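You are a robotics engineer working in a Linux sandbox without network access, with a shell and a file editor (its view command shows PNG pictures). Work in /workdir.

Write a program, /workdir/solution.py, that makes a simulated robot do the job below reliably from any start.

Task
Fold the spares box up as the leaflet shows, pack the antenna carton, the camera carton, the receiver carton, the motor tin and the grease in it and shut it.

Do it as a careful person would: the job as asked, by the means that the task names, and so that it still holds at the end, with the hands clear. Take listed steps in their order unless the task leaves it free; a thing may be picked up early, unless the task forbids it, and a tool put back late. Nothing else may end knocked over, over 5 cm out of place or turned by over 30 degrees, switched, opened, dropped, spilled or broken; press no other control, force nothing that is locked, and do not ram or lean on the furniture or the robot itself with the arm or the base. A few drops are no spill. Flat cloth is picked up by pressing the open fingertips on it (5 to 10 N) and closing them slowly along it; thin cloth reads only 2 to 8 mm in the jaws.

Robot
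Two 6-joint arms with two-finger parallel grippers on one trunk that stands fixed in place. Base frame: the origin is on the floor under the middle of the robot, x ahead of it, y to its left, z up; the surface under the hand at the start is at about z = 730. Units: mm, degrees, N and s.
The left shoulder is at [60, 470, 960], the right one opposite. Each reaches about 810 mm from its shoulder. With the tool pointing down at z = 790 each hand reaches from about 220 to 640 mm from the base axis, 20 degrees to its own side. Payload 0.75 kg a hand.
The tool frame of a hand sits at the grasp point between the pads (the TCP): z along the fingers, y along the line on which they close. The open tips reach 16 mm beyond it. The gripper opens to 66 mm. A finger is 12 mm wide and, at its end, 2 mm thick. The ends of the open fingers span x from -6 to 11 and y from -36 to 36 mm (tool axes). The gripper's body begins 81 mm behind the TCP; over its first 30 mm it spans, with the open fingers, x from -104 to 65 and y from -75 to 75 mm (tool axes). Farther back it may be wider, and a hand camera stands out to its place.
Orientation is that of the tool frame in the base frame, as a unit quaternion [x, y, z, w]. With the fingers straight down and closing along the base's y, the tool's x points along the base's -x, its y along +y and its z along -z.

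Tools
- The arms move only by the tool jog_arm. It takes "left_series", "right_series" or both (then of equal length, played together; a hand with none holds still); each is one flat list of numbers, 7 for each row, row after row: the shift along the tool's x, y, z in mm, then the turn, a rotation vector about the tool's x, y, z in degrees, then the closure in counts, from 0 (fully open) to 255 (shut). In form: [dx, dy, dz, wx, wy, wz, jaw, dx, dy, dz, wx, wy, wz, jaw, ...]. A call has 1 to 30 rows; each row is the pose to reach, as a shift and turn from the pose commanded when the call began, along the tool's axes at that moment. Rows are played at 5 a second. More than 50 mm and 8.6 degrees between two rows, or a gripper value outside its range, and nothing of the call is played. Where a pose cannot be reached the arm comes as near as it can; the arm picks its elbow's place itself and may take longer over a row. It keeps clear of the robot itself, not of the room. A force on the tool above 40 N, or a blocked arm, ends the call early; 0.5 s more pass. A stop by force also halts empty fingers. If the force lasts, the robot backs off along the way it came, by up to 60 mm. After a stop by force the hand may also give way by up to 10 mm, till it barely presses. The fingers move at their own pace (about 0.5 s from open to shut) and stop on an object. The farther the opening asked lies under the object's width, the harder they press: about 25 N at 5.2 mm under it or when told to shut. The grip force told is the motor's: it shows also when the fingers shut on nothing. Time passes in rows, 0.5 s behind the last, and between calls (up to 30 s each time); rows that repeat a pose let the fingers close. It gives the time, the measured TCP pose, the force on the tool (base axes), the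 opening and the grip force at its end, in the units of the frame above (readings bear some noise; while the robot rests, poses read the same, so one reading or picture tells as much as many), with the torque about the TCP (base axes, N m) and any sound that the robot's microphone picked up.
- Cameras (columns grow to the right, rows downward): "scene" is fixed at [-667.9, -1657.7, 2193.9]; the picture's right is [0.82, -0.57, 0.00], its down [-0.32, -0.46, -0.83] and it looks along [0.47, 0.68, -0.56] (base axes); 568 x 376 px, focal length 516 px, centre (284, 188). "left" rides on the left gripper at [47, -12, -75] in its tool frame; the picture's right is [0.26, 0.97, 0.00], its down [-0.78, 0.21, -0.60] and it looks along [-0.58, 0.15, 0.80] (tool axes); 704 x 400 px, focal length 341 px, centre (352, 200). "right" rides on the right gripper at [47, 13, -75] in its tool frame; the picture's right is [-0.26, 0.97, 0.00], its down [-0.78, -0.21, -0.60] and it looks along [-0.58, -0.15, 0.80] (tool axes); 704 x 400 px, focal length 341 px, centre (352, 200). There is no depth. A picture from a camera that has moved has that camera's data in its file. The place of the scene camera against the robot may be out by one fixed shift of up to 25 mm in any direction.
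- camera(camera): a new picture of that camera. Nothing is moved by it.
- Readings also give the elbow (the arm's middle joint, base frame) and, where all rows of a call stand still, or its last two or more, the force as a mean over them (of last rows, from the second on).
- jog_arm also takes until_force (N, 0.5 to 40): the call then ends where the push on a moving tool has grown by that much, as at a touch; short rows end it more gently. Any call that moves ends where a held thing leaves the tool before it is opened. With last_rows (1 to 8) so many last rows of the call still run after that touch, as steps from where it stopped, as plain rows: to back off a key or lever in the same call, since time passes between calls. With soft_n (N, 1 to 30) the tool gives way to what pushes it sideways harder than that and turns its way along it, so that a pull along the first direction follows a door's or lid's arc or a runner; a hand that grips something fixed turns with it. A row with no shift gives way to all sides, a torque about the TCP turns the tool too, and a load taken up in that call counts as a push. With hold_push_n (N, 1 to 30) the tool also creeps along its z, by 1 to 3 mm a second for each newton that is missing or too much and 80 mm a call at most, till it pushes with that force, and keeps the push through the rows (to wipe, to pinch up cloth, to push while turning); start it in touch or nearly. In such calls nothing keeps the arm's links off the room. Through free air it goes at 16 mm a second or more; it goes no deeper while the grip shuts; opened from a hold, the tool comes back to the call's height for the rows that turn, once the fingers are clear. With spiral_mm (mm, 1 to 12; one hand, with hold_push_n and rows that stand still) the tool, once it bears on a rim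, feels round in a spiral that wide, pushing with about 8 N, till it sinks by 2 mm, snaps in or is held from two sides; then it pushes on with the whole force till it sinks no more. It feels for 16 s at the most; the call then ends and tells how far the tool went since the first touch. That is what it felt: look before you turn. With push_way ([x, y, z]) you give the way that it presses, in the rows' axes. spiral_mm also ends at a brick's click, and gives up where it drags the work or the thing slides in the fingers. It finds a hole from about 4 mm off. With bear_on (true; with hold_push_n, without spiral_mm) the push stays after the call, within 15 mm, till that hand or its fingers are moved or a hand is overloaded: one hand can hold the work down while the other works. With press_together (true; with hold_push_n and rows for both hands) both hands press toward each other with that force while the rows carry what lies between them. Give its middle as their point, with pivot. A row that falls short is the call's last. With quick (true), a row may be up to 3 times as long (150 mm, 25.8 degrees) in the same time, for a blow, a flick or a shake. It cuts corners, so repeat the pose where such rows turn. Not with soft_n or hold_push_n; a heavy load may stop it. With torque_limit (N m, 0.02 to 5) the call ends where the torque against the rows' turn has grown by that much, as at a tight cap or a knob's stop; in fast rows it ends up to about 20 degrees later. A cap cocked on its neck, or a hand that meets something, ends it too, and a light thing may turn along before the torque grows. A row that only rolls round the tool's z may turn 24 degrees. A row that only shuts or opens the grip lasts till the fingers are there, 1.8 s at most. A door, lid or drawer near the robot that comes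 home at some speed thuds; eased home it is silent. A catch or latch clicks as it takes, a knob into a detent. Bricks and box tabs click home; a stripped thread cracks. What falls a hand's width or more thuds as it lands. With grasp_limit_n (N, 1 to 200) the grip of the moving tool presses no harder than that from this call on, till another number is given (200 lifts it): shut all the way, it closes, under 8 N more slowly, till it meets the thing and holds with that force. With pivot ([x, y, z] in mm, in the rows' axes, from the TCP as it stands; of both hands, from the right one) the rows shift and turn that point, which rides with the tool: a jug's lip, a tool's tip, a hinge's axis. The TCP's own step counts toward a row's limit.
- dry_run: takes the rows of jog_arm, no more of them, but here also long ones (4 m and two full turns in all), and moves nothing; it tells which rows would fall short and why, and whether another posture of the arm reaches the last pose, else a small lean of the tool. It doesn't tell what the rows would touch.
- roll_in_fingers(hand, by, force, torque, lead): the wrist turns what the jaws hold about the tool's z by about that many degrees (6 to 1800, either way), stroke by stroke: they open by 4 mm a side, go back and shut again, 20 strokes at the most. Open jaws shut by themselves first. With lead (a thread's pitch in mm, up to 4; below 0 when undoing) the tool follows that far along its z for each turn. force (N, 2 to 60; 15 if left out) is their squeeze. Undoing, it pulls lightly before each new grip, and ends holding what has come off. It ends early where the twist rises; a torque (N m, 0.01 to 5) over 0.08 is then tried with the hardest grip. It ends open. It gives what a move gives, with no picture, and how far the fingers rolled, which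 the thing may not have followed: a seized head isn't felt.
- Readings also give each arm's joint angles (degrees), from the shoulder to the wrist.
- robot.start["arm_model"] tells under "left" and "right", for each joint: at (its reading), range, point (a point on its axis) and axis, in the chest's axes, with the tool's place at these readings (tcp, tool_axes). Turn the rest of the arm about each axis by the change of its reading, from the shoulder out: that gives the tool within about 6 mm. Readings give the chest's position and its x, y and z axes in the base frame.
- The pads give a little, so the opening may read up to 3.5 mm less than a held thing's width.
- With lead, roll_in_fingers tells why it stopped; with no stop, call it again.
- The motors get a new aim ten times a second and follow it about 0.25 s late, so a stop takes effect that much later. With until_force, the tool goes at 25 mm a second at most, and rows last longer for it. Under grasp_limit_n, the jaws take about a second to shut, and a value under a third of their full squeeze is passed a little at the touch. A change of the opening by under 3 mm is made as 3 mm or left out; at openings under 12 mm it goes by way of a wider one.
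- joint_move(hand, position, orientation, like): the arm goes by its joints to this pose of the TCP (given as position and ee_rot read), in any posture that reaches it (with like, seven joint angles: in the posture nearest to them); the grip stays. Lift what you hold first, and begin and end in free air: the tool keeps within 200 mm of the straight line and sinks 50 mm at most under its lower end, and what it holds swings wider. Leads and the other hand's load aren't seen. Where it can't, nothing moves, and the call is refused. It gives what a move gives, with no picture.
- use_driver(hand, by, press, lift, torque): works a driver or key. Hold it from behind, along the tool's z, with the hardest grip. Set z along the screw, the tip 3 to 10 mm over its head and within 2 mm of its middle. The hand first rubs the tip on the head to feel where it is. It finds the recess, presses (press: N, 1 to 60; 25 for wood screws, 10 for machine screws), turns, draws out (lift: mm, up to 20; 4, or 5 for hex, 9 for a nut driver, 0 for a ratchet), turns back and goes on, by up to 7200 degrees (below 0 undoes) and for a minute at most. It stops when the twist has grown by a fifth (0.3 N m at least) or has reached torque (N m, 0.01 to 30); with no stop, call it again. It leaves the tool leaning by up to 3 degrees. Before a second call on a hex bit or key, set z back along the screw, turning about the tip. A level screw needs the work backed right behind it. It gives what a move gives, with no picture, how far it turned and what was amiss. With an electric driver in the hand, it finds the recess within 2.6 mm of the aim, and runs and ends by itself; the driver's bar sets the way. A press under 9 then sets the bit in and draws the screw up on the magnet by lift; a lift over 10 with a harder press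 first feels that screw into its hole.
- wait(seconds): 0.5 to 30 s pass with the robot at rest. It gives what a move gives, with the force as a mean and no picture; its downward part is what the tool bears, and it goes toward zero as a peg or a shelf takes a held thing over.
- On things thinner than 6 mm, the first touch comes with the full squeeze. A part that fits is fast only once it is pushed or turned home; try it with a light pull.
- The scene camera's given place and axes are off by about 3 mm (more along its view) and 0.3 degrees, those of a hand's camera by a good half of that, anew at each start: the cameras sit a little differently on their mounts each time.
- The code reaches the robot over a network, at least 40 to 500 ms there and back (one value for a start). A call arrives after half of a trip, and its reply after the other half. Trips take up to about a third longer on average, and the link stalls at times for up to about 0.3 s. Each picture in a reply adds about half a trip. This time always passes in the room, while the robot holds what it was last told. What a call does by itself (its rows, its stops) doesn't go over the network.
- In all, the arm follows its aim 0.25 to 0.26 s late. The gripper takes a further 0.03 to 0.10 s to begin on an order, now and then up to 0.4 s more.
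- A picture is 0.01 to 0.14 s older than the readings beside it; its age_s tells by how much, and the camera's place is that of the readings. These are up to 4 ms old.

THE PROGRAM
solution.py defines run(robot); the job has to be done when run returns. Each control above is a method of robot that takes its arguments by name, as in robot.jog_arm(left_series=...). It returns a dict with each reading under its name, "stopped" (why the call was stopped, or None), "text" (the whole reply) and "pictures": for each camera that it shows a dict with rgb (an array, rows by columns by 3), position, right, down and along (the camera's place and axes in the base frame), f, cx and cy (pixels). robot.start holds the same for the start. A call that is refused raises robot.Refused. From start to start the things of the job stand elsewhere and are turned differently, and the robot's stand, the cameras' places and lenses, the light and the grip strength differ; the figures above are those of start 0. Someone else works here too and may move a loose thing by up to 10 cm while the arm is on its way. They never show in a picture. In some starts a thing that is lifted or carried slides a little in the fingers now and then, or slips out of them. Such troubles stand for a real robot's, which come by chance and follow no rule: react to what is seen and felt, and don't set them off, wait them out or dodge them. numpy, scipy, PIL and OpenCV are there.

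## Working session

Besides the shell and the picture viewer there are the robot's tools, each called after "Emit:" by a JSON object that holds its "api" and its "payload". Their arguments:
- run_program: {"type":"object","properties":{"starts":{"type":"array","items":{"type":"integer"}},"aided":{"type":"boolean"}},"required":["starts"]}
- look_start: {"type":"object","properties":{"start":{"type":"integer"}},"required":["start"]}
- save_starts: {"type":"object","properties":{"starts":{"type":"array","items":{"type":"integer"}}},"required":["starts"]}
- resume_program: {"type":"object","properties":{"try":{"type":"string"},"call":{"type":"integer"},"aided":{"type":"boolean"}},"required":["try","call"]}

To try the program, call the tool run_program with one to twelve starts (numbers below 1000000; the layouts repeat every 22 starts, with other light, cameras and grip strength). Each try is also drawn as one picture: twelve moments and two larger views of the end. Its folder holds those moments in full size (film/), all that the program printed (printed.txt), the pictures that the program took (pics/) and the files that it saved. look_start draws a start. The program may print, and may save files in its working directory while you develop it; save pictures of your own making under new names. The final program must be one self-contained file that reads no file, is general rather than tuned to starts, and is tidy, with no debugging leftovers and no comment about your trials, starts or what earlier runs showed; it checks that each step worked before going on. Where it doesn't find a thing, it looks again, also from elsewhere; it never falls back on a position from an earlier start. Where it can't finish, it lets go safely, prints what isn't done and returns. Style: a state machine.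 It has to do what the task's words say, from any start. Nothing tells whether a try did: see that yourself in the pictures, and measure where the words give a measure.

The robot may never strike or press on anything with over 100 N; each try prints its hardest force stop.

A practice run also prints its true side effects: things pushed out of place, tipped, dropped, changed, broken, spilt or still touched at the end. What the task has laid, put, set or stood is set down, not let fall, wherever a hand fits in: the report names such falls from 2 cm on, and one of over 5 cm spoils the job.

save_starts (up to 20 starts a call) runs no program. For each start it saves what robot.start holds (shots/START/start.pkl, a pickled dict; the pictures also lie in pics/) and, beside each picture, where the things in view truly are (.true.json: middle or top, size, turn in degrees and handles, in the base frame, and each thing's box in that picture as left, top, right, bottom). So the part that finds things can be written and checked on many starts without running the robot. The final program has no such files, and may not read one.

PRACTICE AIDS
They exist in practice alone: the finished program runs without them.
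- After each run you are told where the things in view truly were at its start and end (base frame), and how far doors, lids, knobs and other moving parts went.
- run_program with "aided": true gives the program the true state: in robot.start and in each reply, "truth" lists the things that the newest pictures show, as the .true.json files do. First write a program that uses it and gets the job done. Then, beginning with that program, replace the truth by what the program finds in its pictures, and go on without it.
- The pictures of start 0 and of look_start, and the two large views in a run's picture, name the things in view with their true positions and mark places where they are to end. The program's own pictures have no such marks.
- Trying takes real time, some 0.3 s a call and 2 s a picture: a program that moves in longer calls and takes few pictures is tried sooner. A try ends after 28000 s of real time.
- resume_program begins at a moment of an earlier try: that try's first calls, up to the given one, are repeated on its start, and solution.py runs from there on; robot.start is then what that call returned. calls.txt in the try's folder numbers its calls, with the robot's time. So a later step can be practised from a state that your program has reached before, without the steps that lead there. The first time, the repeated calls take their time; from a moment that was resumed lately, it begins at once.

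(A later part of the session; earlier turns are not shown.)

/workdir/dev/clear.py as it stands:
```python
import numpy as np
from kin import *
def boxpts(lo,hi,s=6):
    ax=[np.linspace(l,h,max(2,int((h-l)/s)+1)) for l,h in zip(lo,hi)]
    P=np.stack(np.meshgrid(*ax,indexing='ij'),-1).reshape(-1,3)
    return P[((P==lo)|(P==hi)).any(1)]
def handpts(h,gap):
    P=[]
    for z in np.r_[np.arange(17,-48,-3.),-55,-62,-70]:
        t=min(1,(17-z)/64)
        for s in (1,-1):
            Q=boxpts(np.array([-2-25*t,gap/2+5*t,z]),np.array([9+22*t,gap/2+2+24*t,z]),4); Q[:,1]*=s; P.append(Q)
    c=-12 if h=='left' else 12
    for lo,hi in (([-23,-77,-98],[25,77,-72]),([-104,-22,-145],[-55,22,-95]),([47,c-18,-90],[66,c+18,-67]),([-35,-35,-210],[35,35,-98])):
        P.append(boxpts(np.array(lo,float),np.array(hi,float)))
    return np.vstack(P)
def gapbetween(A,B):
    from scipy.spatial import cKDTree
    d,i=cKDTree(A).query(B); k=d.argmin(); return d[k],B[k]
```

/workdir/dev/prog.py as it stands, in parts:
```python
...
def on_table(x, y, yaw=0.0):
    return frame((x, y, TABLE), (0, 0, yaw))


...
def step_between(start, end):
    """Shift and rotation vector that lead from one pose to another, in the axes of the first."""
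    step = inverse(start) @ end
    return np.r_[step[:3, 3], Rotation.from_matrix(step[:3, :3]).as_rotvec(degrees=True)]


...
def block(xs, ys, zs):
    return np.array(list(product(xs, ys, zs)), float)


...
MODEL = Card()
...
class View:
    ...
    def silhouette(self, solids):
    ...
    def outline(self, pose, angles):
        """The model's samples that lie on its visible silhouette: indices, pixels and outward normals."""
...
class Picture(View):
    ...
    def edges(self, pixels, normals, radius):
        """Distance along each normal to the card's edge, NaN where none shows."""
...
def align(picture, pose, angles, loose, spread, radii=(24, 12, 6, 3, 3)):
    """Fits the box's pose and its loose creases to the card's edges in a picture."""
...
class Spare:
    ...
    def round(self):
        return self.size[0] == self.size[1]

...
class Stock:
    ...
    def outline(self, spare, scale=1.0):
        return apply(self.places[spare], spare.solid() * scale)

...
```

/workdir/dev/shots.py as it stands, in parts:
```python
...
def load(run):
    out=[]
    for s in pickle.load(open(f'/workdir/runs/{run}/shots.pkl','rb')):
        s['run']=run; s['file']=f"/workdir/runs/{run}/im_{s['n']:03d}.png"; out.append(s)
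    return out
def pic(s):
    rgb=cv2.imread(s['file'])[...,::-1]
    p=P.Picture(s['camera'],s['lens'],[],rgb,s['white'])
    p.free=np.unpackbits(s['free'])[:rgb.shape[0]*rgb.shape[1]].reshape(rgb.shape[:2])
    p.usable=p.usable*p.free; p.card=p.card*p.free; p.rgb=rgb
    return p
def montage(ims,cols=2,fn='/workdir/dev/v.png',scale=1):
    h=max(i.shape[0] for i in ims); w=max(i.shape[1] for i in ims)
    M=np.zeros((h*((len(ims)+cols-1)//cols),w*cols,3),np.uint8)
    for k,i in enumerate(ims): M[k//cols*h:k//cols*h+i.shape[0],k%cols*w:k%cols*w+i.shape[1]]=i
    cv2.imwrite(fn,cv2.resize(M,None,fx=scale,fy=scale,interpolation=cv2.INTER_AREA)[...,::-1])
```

```bash
cd /workdir && sed -n 420,440p src/4_job.py; cat build.sh; ls dev; cat dev/harness.py 2>/dev/null | head -150; cat tr.sh; cat dev/ed.py
```

```text
        return None

    def run(self):
        while self.state is not State.DONE:
            if self.visits[self.state] >= self.VISITS or self.troubles[self.state] >= self.TROUBLES:
                states = list(State)
                print("Not done: " + "; ".join(state.value for state in states[states.index(self.state):-1]))
                break
            self.step()
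        else:
            print("The box is folded, packed and shut.")
        self.recover()


def run(robot):
    Job(robot).run()
#!/bin/bash
# usage: build.sh final | build.sh dev ['python dict of harness options']
cd /workdir
cat src/1_geo.py src/2_vis.py src/3_box.py src/4_job.py > dev/prog.py
cp dev/prog.py solution.py
if [ "$1" = dev ]; then
cat >> solution.py <<EOT


import sys; sys.path.insert(0,'/workdir/dev')
import harness
def run(robot):
    harness.run(robot, globals(), **${2:-{\}})
EOT
fi
python -m pyflakes dev/prog.py 2>/dev/null; python -c "import ast;ast.parse(open('solution.py').read())"; wc -l dev/prog.py
__pycache__
ang.py
clear.py
data.py
dry.py
ed.py
fric.py
harness.py
ident.py
kin.py
lib.py
mont.py
mot.py
ops.py
ops2.py
p_hem.py
post.py
prog.py
scenes0.png
scenes1.png
scenes2.png
scenes3.png
shots.py
stiff.py
summ.py
tintest.py
v.png
v.py
v2.png
vis.py
vis0.py
vistest.py
import sys,os,glob,pickle,time,traceback,io,numpy as np,cv2,enum
from collections import Counter
SHORT={'left side':'LS','right side':'RS','left front ear':'LFE','right front ear':'RFE','left back ear':'LBE','right back ear':'RBE','front wall':'FW','wall top':'WT','inner wall':'IW','back wall':'BW','lid':'LID','lid flap':'FLAP','left lid wing':'LW','right lid wing':'RW'}
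MINE={'lid flap':'flap','left lid wing':'left wing','right lid wing':'right wing'}
def fmt(v,n=0): return '['+' '.join(f'{x:.{n}f}' for x in np.ravel(v))+']'
def run(robot,G,until=None,patch=None,pics=True,visits=None,troubles=None):
    out=open('trace.txt','w',buffering=1); T={}; seen={}; S=dict(n=0,t=0,last=robot.start); summary=[]; shots=[]; J=[]
    def log(*a): print(*a,file=out)
    def note(r):
        for t in r.get('truth') or []: T[t['name']]=t
        if 'left_position' in r: S['last']=r; S['t']=r.get('t',S['t'])
    def changes():
        o=''
        for k,t in T.items():
            n=k[11:]
            if n in SHORT:
                if abs(t['now']-seen.get(n,0))>0.9: o+=f' {SHORT[n]}={t["now"]:.0f}'; seen[n]=t['now']
            elif k=='spares box' or k in [s.name for s in G['SPARES']]:
                v=np.array([*t['centre'],t['yaw'],t.get('tilt',0)])
                if k not in seen or np.abs(v-seen[k]).max()>1.5:
                    if k in seen: o+=f' {k.split()[-1] if k=="spares box" else k.split()[0]}={fmt(t["centre"])}@{t["yaw"]+90*(k=="spares box"):.0f}'+(f'/{t["tilt"]}' if t.get('tilt') else '')
                    seen[k]=v
        return o
    def where():
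        f=sys._getframe(); names=[]
        while f:
            if f.f_globals is G and f.f_code.co_name not in('run','step','play','send','call','<genexpr>','<lambda>'): names.append(f.f_code.co_name); 
            f=f.f_back
        return '/'.join(names[::-1][1:][-3:] or names)
    note(robot.start); changes()
    if patch: exec(open(patch).read(),G)
    if visits: G['Job'].VISITS=visits
    if troubles: G['Job'].TROUBLES=troubles
    job=G['Job'](robot) if 'left' in (robot.start.get('pictures') or {}) and robot.start.get('t',0)<0.01 else None
    classes={k:v for k,v in G.items() if isinstance(v,type) and getattr(v,'__module__',None)==G['__name__']}
    class Pk(pickle.Pickler):
        def persistent_id(s,o):
            if o is robot: return ('robot',)
            if isinstance(o,enum.Enum): return ('enum',type(o).__name__,o.name)
            if isinstance(o,type) and classes.get(o.__name__) is o: return ('class',o.__name__)
            if type(o).__name__=='Spare': return ('spare',o.name)
            if callable(o) and getattr(o,'hook',0): return ('none',)
    class Up(pickle.Unpickler):
        def persistent_load(s,p):
            return {'robot':lambda:robot,'enum':lambda:G[p[1]][p[2]],'class':lambda:G[p[1]],'spare':lambda:[x for x in G['SPARES'] if x.name==p[1]][0],'none':lambda:None}[p[0]]()
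    def key(r): return (round(r.get('t',-1),1),*np.round(r['left_position'],0),*np.round(r['right_position'],0))
    ck=[]
    if job is None:
        for fn in sorted(glob.glob('/workdir/runs/*/ckpt.pkl'),reverse=True):
            try: c=[c for c in pickle.load(open(fn,'rb')) if np.abs(np.subtract(c['key'],key(robot.start))).max()<1.1]
            except Exception: continue
            if c: c=c[-1]; job=Up(io.BytesIO(c['job'])).load(); S['n']=c['n']; T.update({**c['T'],**T}); changes(); log('resumed',fn,c['n']); break
        else: print('no checkpoint',key(robot.start)); return
        job.visits.clear(); job.troubles.clear()
        for hand in job.rig.hands.values(): hand.__dict__.setdefault('load',0)
        st=job.stock
        if not hasattr(st,'set_in'):
            st.places={s:st.places[s.name] for s in G['SPARES'] if s.name in st.places}; st.astray=None; st.set_in=set(); st.tries=Counter(); job.box.picture=None
    def call(self,control,**a):
        try: r=call0(self,control,**a)
        except G['Trouble'] as e: log('REFUSED',e); raise
        S['n']+=1; note(r); S['cam']=control=='camera'
        if control=='camera': S['shot']=r['pictures'][a['camera']]; return r
        o=f"#{S['n']} {S['t']:.0f}s {where()}"
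        for h,hand in self.hands.items():
            if h+'_series' in a or a.get('hand')==h:
                o+=f" |{h[0].upper()} e={fmt(hand.pose[:3,3]-hand.aim.pose[:3,3],1)} F={fmt(r[h+'_wrist_force'])} g={r[h+'_finger_gap']:.1f}"
                J.append((S['n'],h,hand.arm.read_joints(hand.sent),hand.joints.copy(),hand.trend.copy(),hand.drift.copy(),float(np.linalg.norm(hand.aim.force)),where(),hand.arm.solve(hand.aim.pose),bool(r.get('stopped'))))
        if r.get('heard'): o+=' HEARD '+r['heard']
        if r.get('stopped'): o+=' STOPPED '+r['stopped'][:80]
        o+=''.join(' !!'+k[:90] for k in r if 'out of reach' in k or 'short' in k)
        log(o+changes()); return r
    call0=G['Rig'].call; G['Rig'].call=call
    def take(self,name):
        p=take0(self,name); S['pic']=p
        if pics:
            fn=os.path.abspath(f"im_{S['n']:03d}.png"); cv2.imwrite(fn,S['shot']['rgb'][...,::-1])
            shots.append(dict(n=S['n'],name=name,file=fn,camera=p.camera,lens=(p.focal,p.centre,p.shape),white=p.white,free=np.packbits(p.free),T=dict(T),pose=job.box.pose,guesses=list(job.box.guesses),moved=job.box.moved,where=where(),joints=self.rig.hands[name].joints,mount=self.mounts[name]))
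        return p
    take0=G['Cameras'].take; G['Cameras'].take=take
    def truebox():
        t=T['spares box']; return G['on_table'](*t['centre'][:2],t['yaw']+90)
    def measure(*a):
        t0=time.process_time(); f=measure0(*a); o=f"  #{S['n']} fit trust={f.trust:.3f} {time.process_time()-t0:.1f}s"
        if 'spares box' in T:
            d=G['step_between'](truebox(),f.pose); e=f.pose[:2,3]-truebox()[:2,3]; o+=f" err={fmt([*(e-S.get('off',0)),d[5]],1)}"
            if f.trust>0.94: S['off']=e
            for k,s in SHORT.items():
                tr=T.get('spares box '+k,{}).get('now',np.nan); e=f.angles[MINE.get(k,k)]
                if abs(tr-e)>2.5 or MINE.get(k,k) in a[3]: o+=f' {s}:{e:.0f}/{tr:.0f}'
        else: o+=' '+fmt([*f.pose[:2,3],G['yaw_of'](f.pose)])+''.join(f' {s}:{f.angles[MINE.get(k,k)]:.0f}' for k,s in SHORT.items() if MINE.get(k,k) in a[3])
        log(o); return f
    measure0=G['measure']; G['measure']=measure
    def calibrate(arms,s,box):
        t0=time.process_time(); r=cal0(arms,s,box)
        if 'spares box' in T: S['off']=r[0][:2,3]-truebox()[:2,3]
        log(f"  #{S['n']} calib {s[-1].name} misfit={r[1]:.0f} info={s[-1].information[0,0]:.0f} {time.process_time()-t0:.1f}s"+(f" err={fmt(G['step_between'](truebox(),r[0])[[0,1,5]],1)}" if 'spares box' in T else '')); return r
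    cal0=G['calibrate']; G['calibrate']=calibrate
    def spot(self,pic,spare):
        p=spot0(self,pic,spare); t=T.get(spare.name)
        if p is None:
            if 'survey' not in where(): log(f"  #{S['n']} {spare.name} NOT SEEN")
        else: log(f"  #{S['n']} {spare.name} {fmt(p[:3,3])}"+(f" err={fmt(p[:2,3]-t['centre'][:2]-S.get('off',0),1)} {0 if spare.round else (G['yaw_of'](p)-t['yaw']+90)%180-90:.0f}" if t else ''))
        return p
    spot0=G['Stock'].spot; G['Stock'].spot=spot
    def pr(*a): s=' '.join(map(str,a)); log('PRINT',s); summary.append(f"#{S['n']} {s[:150]}")
    G['print']=pr; G['log']=log; G['TRUTH']=T
    class Stop(Exception): pass
    def step(self):
        if until and self.state.name==until: raise Stop
        if not S.get('cam'):
            pass
        b=io.BytesIO(); Pk(b).dump(self); 
        log(f"== {self.state.name} {self.visits[self.state]} at call {S['n']}")
        step0(self)
    def prepared(self,*a,**k):
        return prep0(self,*a,**k)
    step0=G['Job'].step
    def step(self):
        b=io.BytesIO(); Pk(b).dump(self); ck.append(dict(key=key(S['last']),n=S['n'],job=b.getvalue(),T=dict(T)))
        pickle.dump(ck,open('ckpt.pkl','wb')); pickle.dump(shots,open('shots.pkl','wb'))
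        log(f"== {self.state.name} {self.visits[self.state]} at call {S['n']}")
        if until and self.state.name==until: raise Stop
        step0(self)
    G['Job'].step=step
    try: job.run()
    except Stop: pass
    except Exception: s=traceback.format_exc(); log(s); summary.append(s[-700:])
    finally:
        pickle.dump(J,open('joints.pkl','wb'))
        pickle.dump(shots,open('shots.pkl','wb'))
        summary.append(f"{job.state.name} t={S['t']:.0f} "+' '.join(f'{k.name[:3]}{v}' for k,v in job.visits.items()))
        log('END',summary[-1]); print('\n'.join(summary[-7:]))
#!/bin/bash
# tr.sh [run folder or latest] : compact trace
d=${1:-$(ls -d /workdir/runs/* | tail -1)}; [ -d "$d" ] || d=/workdir/runs/$d
sed 's/prepare\///; s/hem_bench\///' $d/trace.txt | grep -v -E "(go/go|rest/go|let_go/rest|inspect/look) \|[LR] e=[^|]* g=[0-9.]*$" | cut -c1-${W:-175}
G,V,B,J='src/1_geo.py','src/2_vis.py','src/3_box.py','src/4_job.py'
def sub(fn, old, new, count=1):
    s=open(fn).read()
    assert s.count(old)>=1, (fn, old[:70])
    if count==1: assert s.count(old)==1, (fn, 'multi', old[:70])
    open(fn,'w').write(s.replace(old,new))
def between(fn, start, end, new):
    """replace from the line starting with start up to (not including) end"""
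    s=open(fn).read(); assert s.count(start)==1,(fn,start,s.count(start))
    i=s.index(start); j=s.index(end,i+1) if end else len(s)
    open(fn,'w').write(s[:i]+new+s[j:])
```

```bash
cd /workdir; ls; ls tries 2>/dev/null | tail -20
```

```text
build.sh
dev
dryall.sh
pics
runs
shots
solution.py
src
src_058
start0
tr.sh
```

```bash
cd /workdir && W=200 ./tr.sh 059_start1 | head -70; cat runs/059_start1/calls.txt | sed -n 1,30p | cut -c1-200
```

```text
== CALIBRATE 0 at call 0
#1 1s swing |L e=[-34.6 97.2 -28.2] F=[7 -5 2] g=66.1
#2 3s swing |R e=[-6.3 -194.3 -34.2] F=[6 4 3] g=66.1
#4 9s calibrate/find/look |L e=[-2.2 0.2 0.1] F=[-8 12 -4] g=66.1
#6 11s calibrate/look |L e=[2.6 -0.5 -3.7] F=[6 -10 1] g=66.1
  #7 calib left misfit=0 info=32 0.0s err=[2.1 -1.6 -3.0]
#8 15s calibrate/look |L e=[2.9 -0.3 1.7] F=[2 -1 2] g=66.1
  #9 calib left misfit=0 info=48 0.0s err=[-1.0 -1.4 -0.9]
#10 20s calibrate/look |L e=[-0.0 -0.7 0.6] F=[2 0 4] g=66.1
  #11 calib left misfit=1 info=30 0.0s err=[-1.4 -2.4 -0.7]
#12 26s calibrate/look |L e=[-0.5 -1.2 0.0] F=[1 -1 3] g=66.1
#14 33s calibrate/look |L e=[-1.6 0.7 -0.1] F=[1 0 3] g=66.1
  #15 calib left misfit=1 info=27 0.0s err=[-1.2 -2.2 -0.7]
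#16 40s calibrate/look |L e=[6.8 83.1 5.9] F=[-4 4 -0] g=66.1
#17 46s calibrate/look |L e=[-1.7 -0.1 -0.7] F=[1 -1 2] g=66.1
PRINT Trouble while trying to find the flat box: the left camera saw too little of the box
== CALIBRATE 1 at call 19
#20 54s swing |L e=[-2.3 1.3 59.4] F=[-0 -0 -4] g=66.1
#21 56s swing |R e=[0.2 0.9 64.7] F=[1 0 -4] g=66.1
#23 61s calibrate/find/look |L e=[-1.7 -0.6 2.9] F=[-8 12 -6] g=66.1
#25 64s calibrate/look |L e=[-0.2 1.3 -4.2] F=[6 -12 2] g=66.1
  #26 calib left misfit=0 info=30 0.0s err=[2.2 -1.8 -3.0]
#27 68s calibrate/look |L e=[0.9 0.6 2.1] F=[1 -1 3] g=66.1
  #28 calib left misfit=0 info=45 0.0s err=[-0.8 -1.5 -0.9]
#29 73s calibrate/look |L e=[-1.3 0.1 -2.3] F=[2 -0 3] g=66.1
  #30 calib left misfit=1 info=30 0.0s err=[-1.2 -2.4 -0.6]
#31 79s calibrate/look |L e=[-1.6 -0.8 0.7] F=[1 -0 3] g=66.1
#33 85s calibrate/look |L e=[0.6 0.8 0.4] F=[2 -1 3] g=66.1
  #34 calib left misfit=1 info=26 0.0s err=[-0.7 -2.3 -0.6]
#35 93s calibrate/look |L e=[11.6 85.9 7.6] F=[-4 6 1] g=66.1
#36 98s calibrate/look |L e=[1.4 -1.1 1.8] F=[-0 -1 3] g=66.1
PRINT Trouble while trying to find the flat box: the left camera saw too little of the box
== CALIBRATE 2 at call 38
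#39 107s swing |L e=[-2.8 1.7 60.5] F=[-2 1 -4] g=66.1
#40 108s swing |R e=[-2.8 -2.2 59.3] F=[-1 -2 -4] g=66.1
#42 114s calibrate/find/look |L e=[-3.3 1.3 -0.6] F=[-8 11 -5] g=66.1
#44 116s calibrate/look |L e=[-0.7 -0.9 -4.2] F=[6 -12 1] g=66.1
  #45 calib left misfit=0 info=32 0.0s err=[2.6 -1.8 -3.0]
#46 120s calibrate/look |L e=[5.4 3.0 0.9] F=[1 -0 3] g=66.1
  #47 calib left misfit=0 info=49 0.0s err=[-0.5 -1.4 -0.9]
#48 125s calibrate/look |L e=[0.1 -2.0 -0.1] F=[1 0 3] g=66.1
  #49 calib left misfit=1 info=30 0.0s err=[-1.2 -2.7 -0.7]
#50 131s calibrate/look |L e=[-1.3 -1.3 0.9] F=[1 -0 3] g=66.1
#52 138s calibrate/look |L e=[-1.8 -0.8 1.6] F=[1 -0 3] g=66.1
  #53 calib left misfit=2 info=28 0.0s err=[-1.0 -2.9 -0.7]
#54 145s calibrate/look |L e=[8.0 83.1 6.7] F=[-3 4 0] g=66.1
#55 150s calibrate/look |L e=[-2.4 -1.8 -0.0] F=[0 -1 3] g=66.1
PRINT Trouble while trying to find the flat box: the left camera saw too little of the box
== CALIBRATE 3 at call 57
#58 159s swing |L e=[-2.5 1.9 61.6] F=[-2 2 -3] g=66.1
#59 161s swing |R e=[0.4 -0.8 64.2] F=[0 1 -4] g=66.1
#61 166s calibrate/find/look |L e=[-2.9 -0.5 0.0] F=[-9 11 -5] g=66.1
#63 169s calibrate/look |L e=[0.7 -0.8 -2.3] F=[6 -12 2] g=66.1
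  #64 calib left misfit=0 info=30 0.0s err=[2.9 -1.6 -3.0]
#65 173s calibrate/look |L e=[1.7 3.0 1.9] F=[2 -0 3] g=66.1
  #66 calib left misfit=1 info=47 0.0s err=[-0.5 -1.5 -0.9]
#67 178s calibrate/look |L e=[0.9 -0.4 -1.5] F=[2 -0 4] g=66.1
  #68 calib left misfit=1 info=29 0.0s err=[-1.2 -2.6 -0.7]
#69 184s calibrate/look |L e=[-1.0 0.2 0.6] F=[2 -1 3] g=66.1
#71 190s calibrate/look |L e=[1.1 -0.7 0.2] F=[1 -1 2] g=66.1
  #72 calib left misfit=1 info=27 0.0s err=[-0.8 -2.4 -0.7]
#73 198s calibrate/look |L e=[9.7 84.2 7.3] F=[-4 6 -1] g=66.1
#74 203s calibrate/look |L e=[-1.2 -0.1 2.3] F=[0 -1 3] g=66.1
PRINT Trouble while trying to find the flat box: the left camera saw too little of the box
PRINT Not done: find the flat box; make room for folding; fold the sides up; fold the ears in; fold and lock the front wall; crease the lid's flap; crease the lid's wings; pack the spares; shut the li
END CALIBRATE t=210 CAL4
1 1.4 s joint_move
2 3.1 s joint_move
3 5.2 s jog_arm
4 8.6 s jog_arm
5 8.9 s camera
6 11.4 s jog_arm
7 11.7 s camera
8 15.2 s jog_arm
9 15.5 s camera
10 20.3 s jog_arm
11 20.6 s camera
12 26.3 s jog_arm
13 26.6 s camera
14 33.0 s jog_arm
15 33.3 s camera
16 40.4 s jog_arm
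17 45.6 s jog_arm
18 45.9 s camera
19 52.9 s jog_arm
20 54.3 s joint_move
21 55.7 s joint_move
22 57.5 s jog_arm
23 61.0 s jog_arm
24 61.3 s camera
25 63.8 s jog_arm
26 64.0 s camera
27 67.5 s jog_arm
28 67.8 s camera
29 72.6 s jog_arm
30 72.9 s camera
```

```bash
cd /workdir && cat runs/059_start1/trace.txt | sed -n 14,40p | cut -c1-220; cat dev/shots.py; ls runs/059_start1 | head -60
```

```text
  #15 calib left misfit=1 info=27 0.0s err=[-1.2 -2.2 -0.7]
#16 40s calibrate/look |L e=[6.8 83.1 5.9] F=[-4 4 -0] g=66.1
#17 46s calibrate/look |L e=[-1.7 -0.1 -0.7] F=[1 -1 2] g=66.1
PRINT Trouble while trying to find the flat box: the left camera saw too little of the box
#19 53s let_go/rest/go |L e=[0.7 0.2 0.6] F=[7 -2 -1] g=66.1
== CALIBRATE 1 at call 19
#20 54s swing |L e=[-2.3 1.3 59.4] F=[-0 -0 -4] g=66.1
#21 56s swing |R e=[0.2 0.9 64.7] F=[1 0 -4] g=66.1
#22 58s find/rest/go |R e=[1.1 1.1 1.4] F=[5 2 2] g=66.1
#23 61s calibrate/find/look |L e=[-1.7 -0.6 2.9] F=[-8 12 -6] g=66.1
#25 64s calibrate/look |L e=[-0.2 1.3 -4.2] F=[6 -12 2] g=66.1
  #26 calib left misfit=0 info=30 0.0s err=[2.2 -1.8 -3.0]
#27 68s calibrate/look |L e=[0.9 0.6 2.1] F=[1 -1 3] g=66.1
  #28 calib left misfit=0 info=45 0.0s err=[-0.8 -1.5 -0.9]
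#29 73s calibrate/look |L e=[-1.3 0.1 -2.3] F=[2 -0 3] g=66.1
  #30 calib left misfit=1 info=30 0.0s err=[-1.2 -2.4 -0.6]
#31 79s calibrate/look |L e=[-1.6 -0.8 0.7] F=[1 -0 3] g=66.1
#33 85s calibrate/look |L e=[0.6 0.8 0.4] F=[2 -1 3] g=66.1
  #34 calib left misfit=1 info=26 0.0s err=[-0.7 -2.3 -0.6]
#35 93s calibrate/look |L e=[11.6 85.9 7.6] F=[-4 6 1] g=66.1
#36 98s calibrate/look |L e=[1.4 -1.1 1.8] F=[-0 -1 3] g=66.1
PRINT Trouble while trying to find the flat box: the left camera saw too little of the box
#38 105s let_go/rest/go |L e=[0.1 1.3 1.6] F=[7 -3 -1] g=66.1
== CALIBRATE 2 at call 38
#39 107s swing |L e=[-2.8 1.7 60.5] F=[-2 1 -4] g=66.1
#40 108s swing |R e=[-2.8 -2.2 59.3] F=[-1 -2 -4] g=66.1
#41 110s find/rest/go |R e=[-1.3 0.0 -2.5] F=[1 1 4] g=66.1
import sys,pickle,glob,numpy as np,cv2
sys.path.insert(0,'/workdir/dev')
import prog as P
def load(run):
    out=[]
    for s in pickle.load(open(f'/workdir/runs/{run}/shots.pkl','rb')):
        s['run']=run; s['file']=f"/workdir/runs/{run}/im_{s['n']:03d}.png"; out.append(s)
    return out
def pic(s):
    rgb=cv2.imread(s['file'])[...,::-1]
    p=P.Picture(s['camera'],s['lens'],[],rgb,s['white'])
    p.free=np.unpackbits(s['free'])[:rgb.shape[0]*rgb.shape[1]].reshape(rgb.shape[:2])
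    p.usable=p.usable*p.free; p.card=p.card*p.free; p.rgb=rgb
    return p
def montage(ims,cols=2,fn='/workdir/dev/v.png',scale=1):
    h=max(i.shape[0] for i in ims); w=max(i.shape[1] for i in ims)
    M=np.zeros((h*((len(ims)+cols-1)//cols),w*cols,3),np.uint8)
    for k,i in enumerate(ims): M[k//cols*h:k//cols*h+i.shape[0],k%cols*w:k%cols*w+i.shape[1]]=i
    cv2.imwrite(fn,cv2.resize(M,None,fx=scale,fy=scale,interpolation=cv2.INTER_AREA)[...,::-1])
calls.txt
ckpt.pkl
film
film.png
im_005.png
im_007.png
im_009.png
im_011.png
im_013.png
im_015.png
im_018.png
im_024.png
im_026.png
im_028.png
im_030.png
im_032.png
im_034.png
im_037.png
im_043.png
im_045.png
im_047.png
im_049.png
im_051.png
im_053.png
im_056.png
im_062.png
im_064.png
im_066.png
im_068.png
im_070.png
im_072.png
im_075.png
joints.pkl
pics
printed.txt
shots.pkl
solution.py
trace.txt
```

```bash
cd /workdir && cat > /tmp/c1.py <<'E'
import sys; sys.path.insert(0,'/workdir/dev')
from shots import *
S=load('059_start1'); ims=[]
for s in S:
    if s['n'] in (7,11,13,15,18):
        p=pic(s); t=s['T']['spares box']; pose=P.on_table(*t['centre'][:2],t['yaw']+90)
        folds=dict.fromkeys(list(P.MODEL.panels)[1:],0.0)
        f=P.align(p,pose,folds,[],P.UNCALIBRATED,(40,24,12,6,3,3))
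        im=p.rgb.copy(); ch,px,n=p.outline(f.pose,folds)
        off=p.edges(px,n,3)
        for q,o in zip(px,off): cv2.circle(im,tuple(q.round().astype(int)),2,(255,0,0) if np.isnan(o) else (0,255,0),-1)
        print(s['n'],f.found,round(f.share,2),P.step_between(pose,f.pose).round(1),t['centre'],t['yaw'])
        ims.append(im)
montage(ims,2,scale=0.8)
E
python /tmp/c1.py
```

```text
7 238 0.75 [-0.8 -8.9 -1.8 -0.9  0.3 -3.1] [293.0, 72.0, 731.0] -59.0
11 210 0.94 [-3.1 -3.8  1.  -0.1 -0.1 -1.2] [293.0, 72.0, 731.0] -59.0
13 101 0.66 [-0.4 -4.   1.7  0.3  0.5 -1.3] [293.0, 72.0, 731.0] -59.0
15 211 0.98 [-0.8 -2.7  0.1 -0.3  0.  -0.8] [293.0, 72.0, 731.0] -59.0
18 53 0.49 [-0.5 -2.4  0.4 -0.   0.2 -0.6] [293.0, 72.0, 731.0] -59.0
```

View /workdir/dev/v.png

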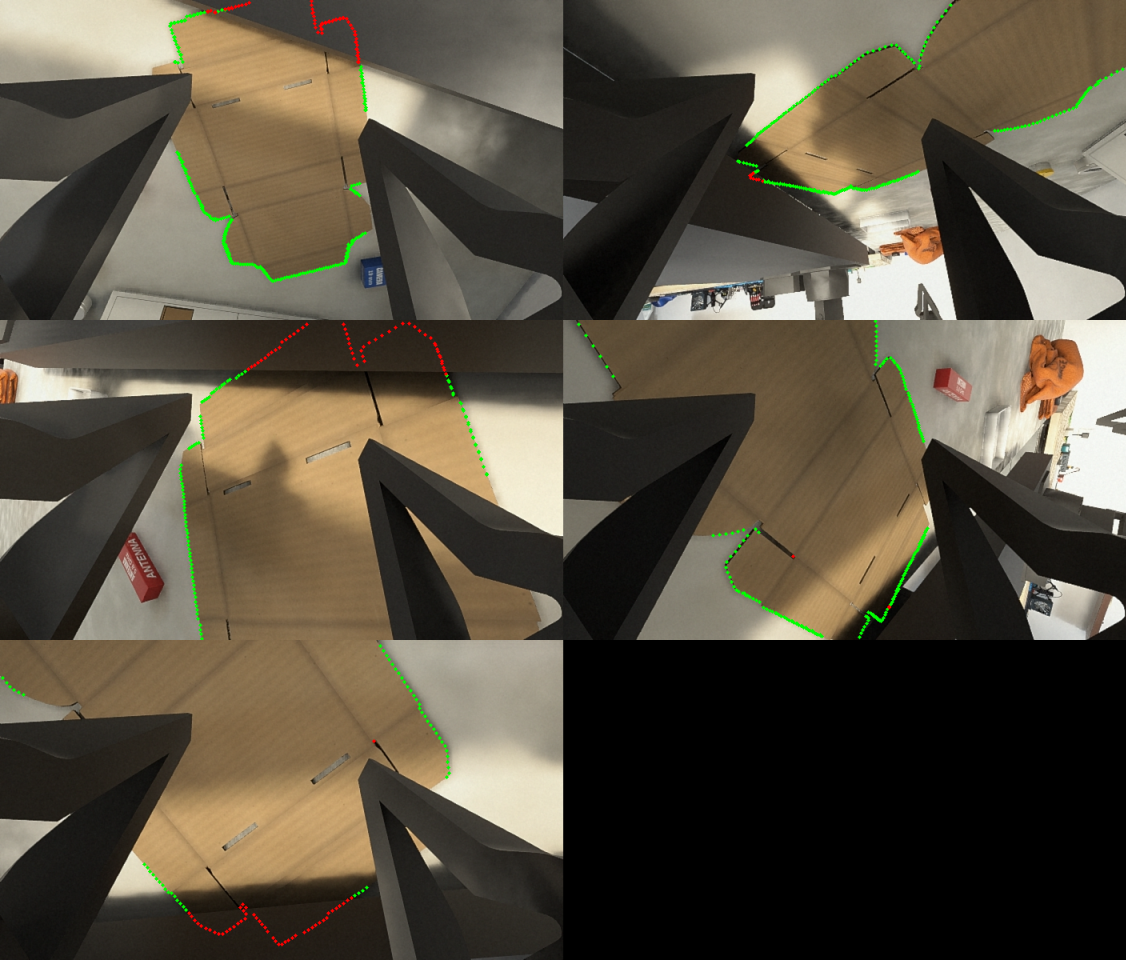

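```bash
cd /workdir && grep -n "plate" dev/dry.py dev/clear.py | head; cat > /tmp/c1.py <<'E'
import sys; sys.path.insert(0,'/workdir/dev')
from shots import *
S=load('059_start1'); ims=[]
for s in S:
    if s['n'] in (7,11,13,15,18,5):
        p=pic(s); t=s['T']['spares box']; pose=P.on_table(*t['centre'][:2],t['yaw']+90)
        m=cv2.erode(1-p.silhouette([P.block((0,176),(-560,560),(790,838))]),np.ones((11,11),np.uint8))
        p.free=p.free*m; p.usable=p.usable*m; p.card=p.card*m
        folds=dict.fromkeys(list(P.MODEL.panels)[1:],0.0)
        f=P.align(p,pose,folds,[],P.UNCALIBRATED,(40,24,12,6,3,3))
        im=p.rgb.copy(); im[m==0,2]+=50; ch,px,n=p.outline(f.pose,folds)
        off=p.edges(px,n,3)
        for q,o in zip(px,off): cv2.circle(im,tuple(q.round().astype(int)),2,(255,0,0) if np.isnan(o) else (0,255,0),-1)
        print(s['n'],f.found,round(f.share,2),P.step_between(pose,f.pose).round(1),t['centre'],t['yaw'])
        ims.append(im)
montage(ims,3,scale=0.6)
E
python /tmp/c1.py
```

```text
dev/dry.py:43:            note('plate',np.max([p[:,0]-170,p[:,2]-833],0).min(),8,w)
5 229 0.97 [ 1.3 -5.2 -2.5 -0.6  0.4 -3. ] [293.0, 72.0, 731.0] -59.0
7 225 0.97 [-0.6 -8.9 -1.9 -0.8  0.3 -3.1] [293.0, 72.0, 731.0] -59.0
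11 209 0.94 [-3.1 -3.8  1.  -0.2 -0.1 -1.2] [293.0, 72.0, 731.0] -59.0
13 101 0.92 [-0.4 -4.   1.7  0.3  0.5 -1.3] [293.0, 72.0, 731.0] -59.0
15 211 0.98 [-0.8 -2.7  0.1 -0.3  0.  -0.8] [293.0, 72.0, 731.0] -59.0
18 53 0.76 [-0.5 -2.4  0.4 -0.   0.2 -0.6] [293.0, 72.0, 731.0] -59.0
```

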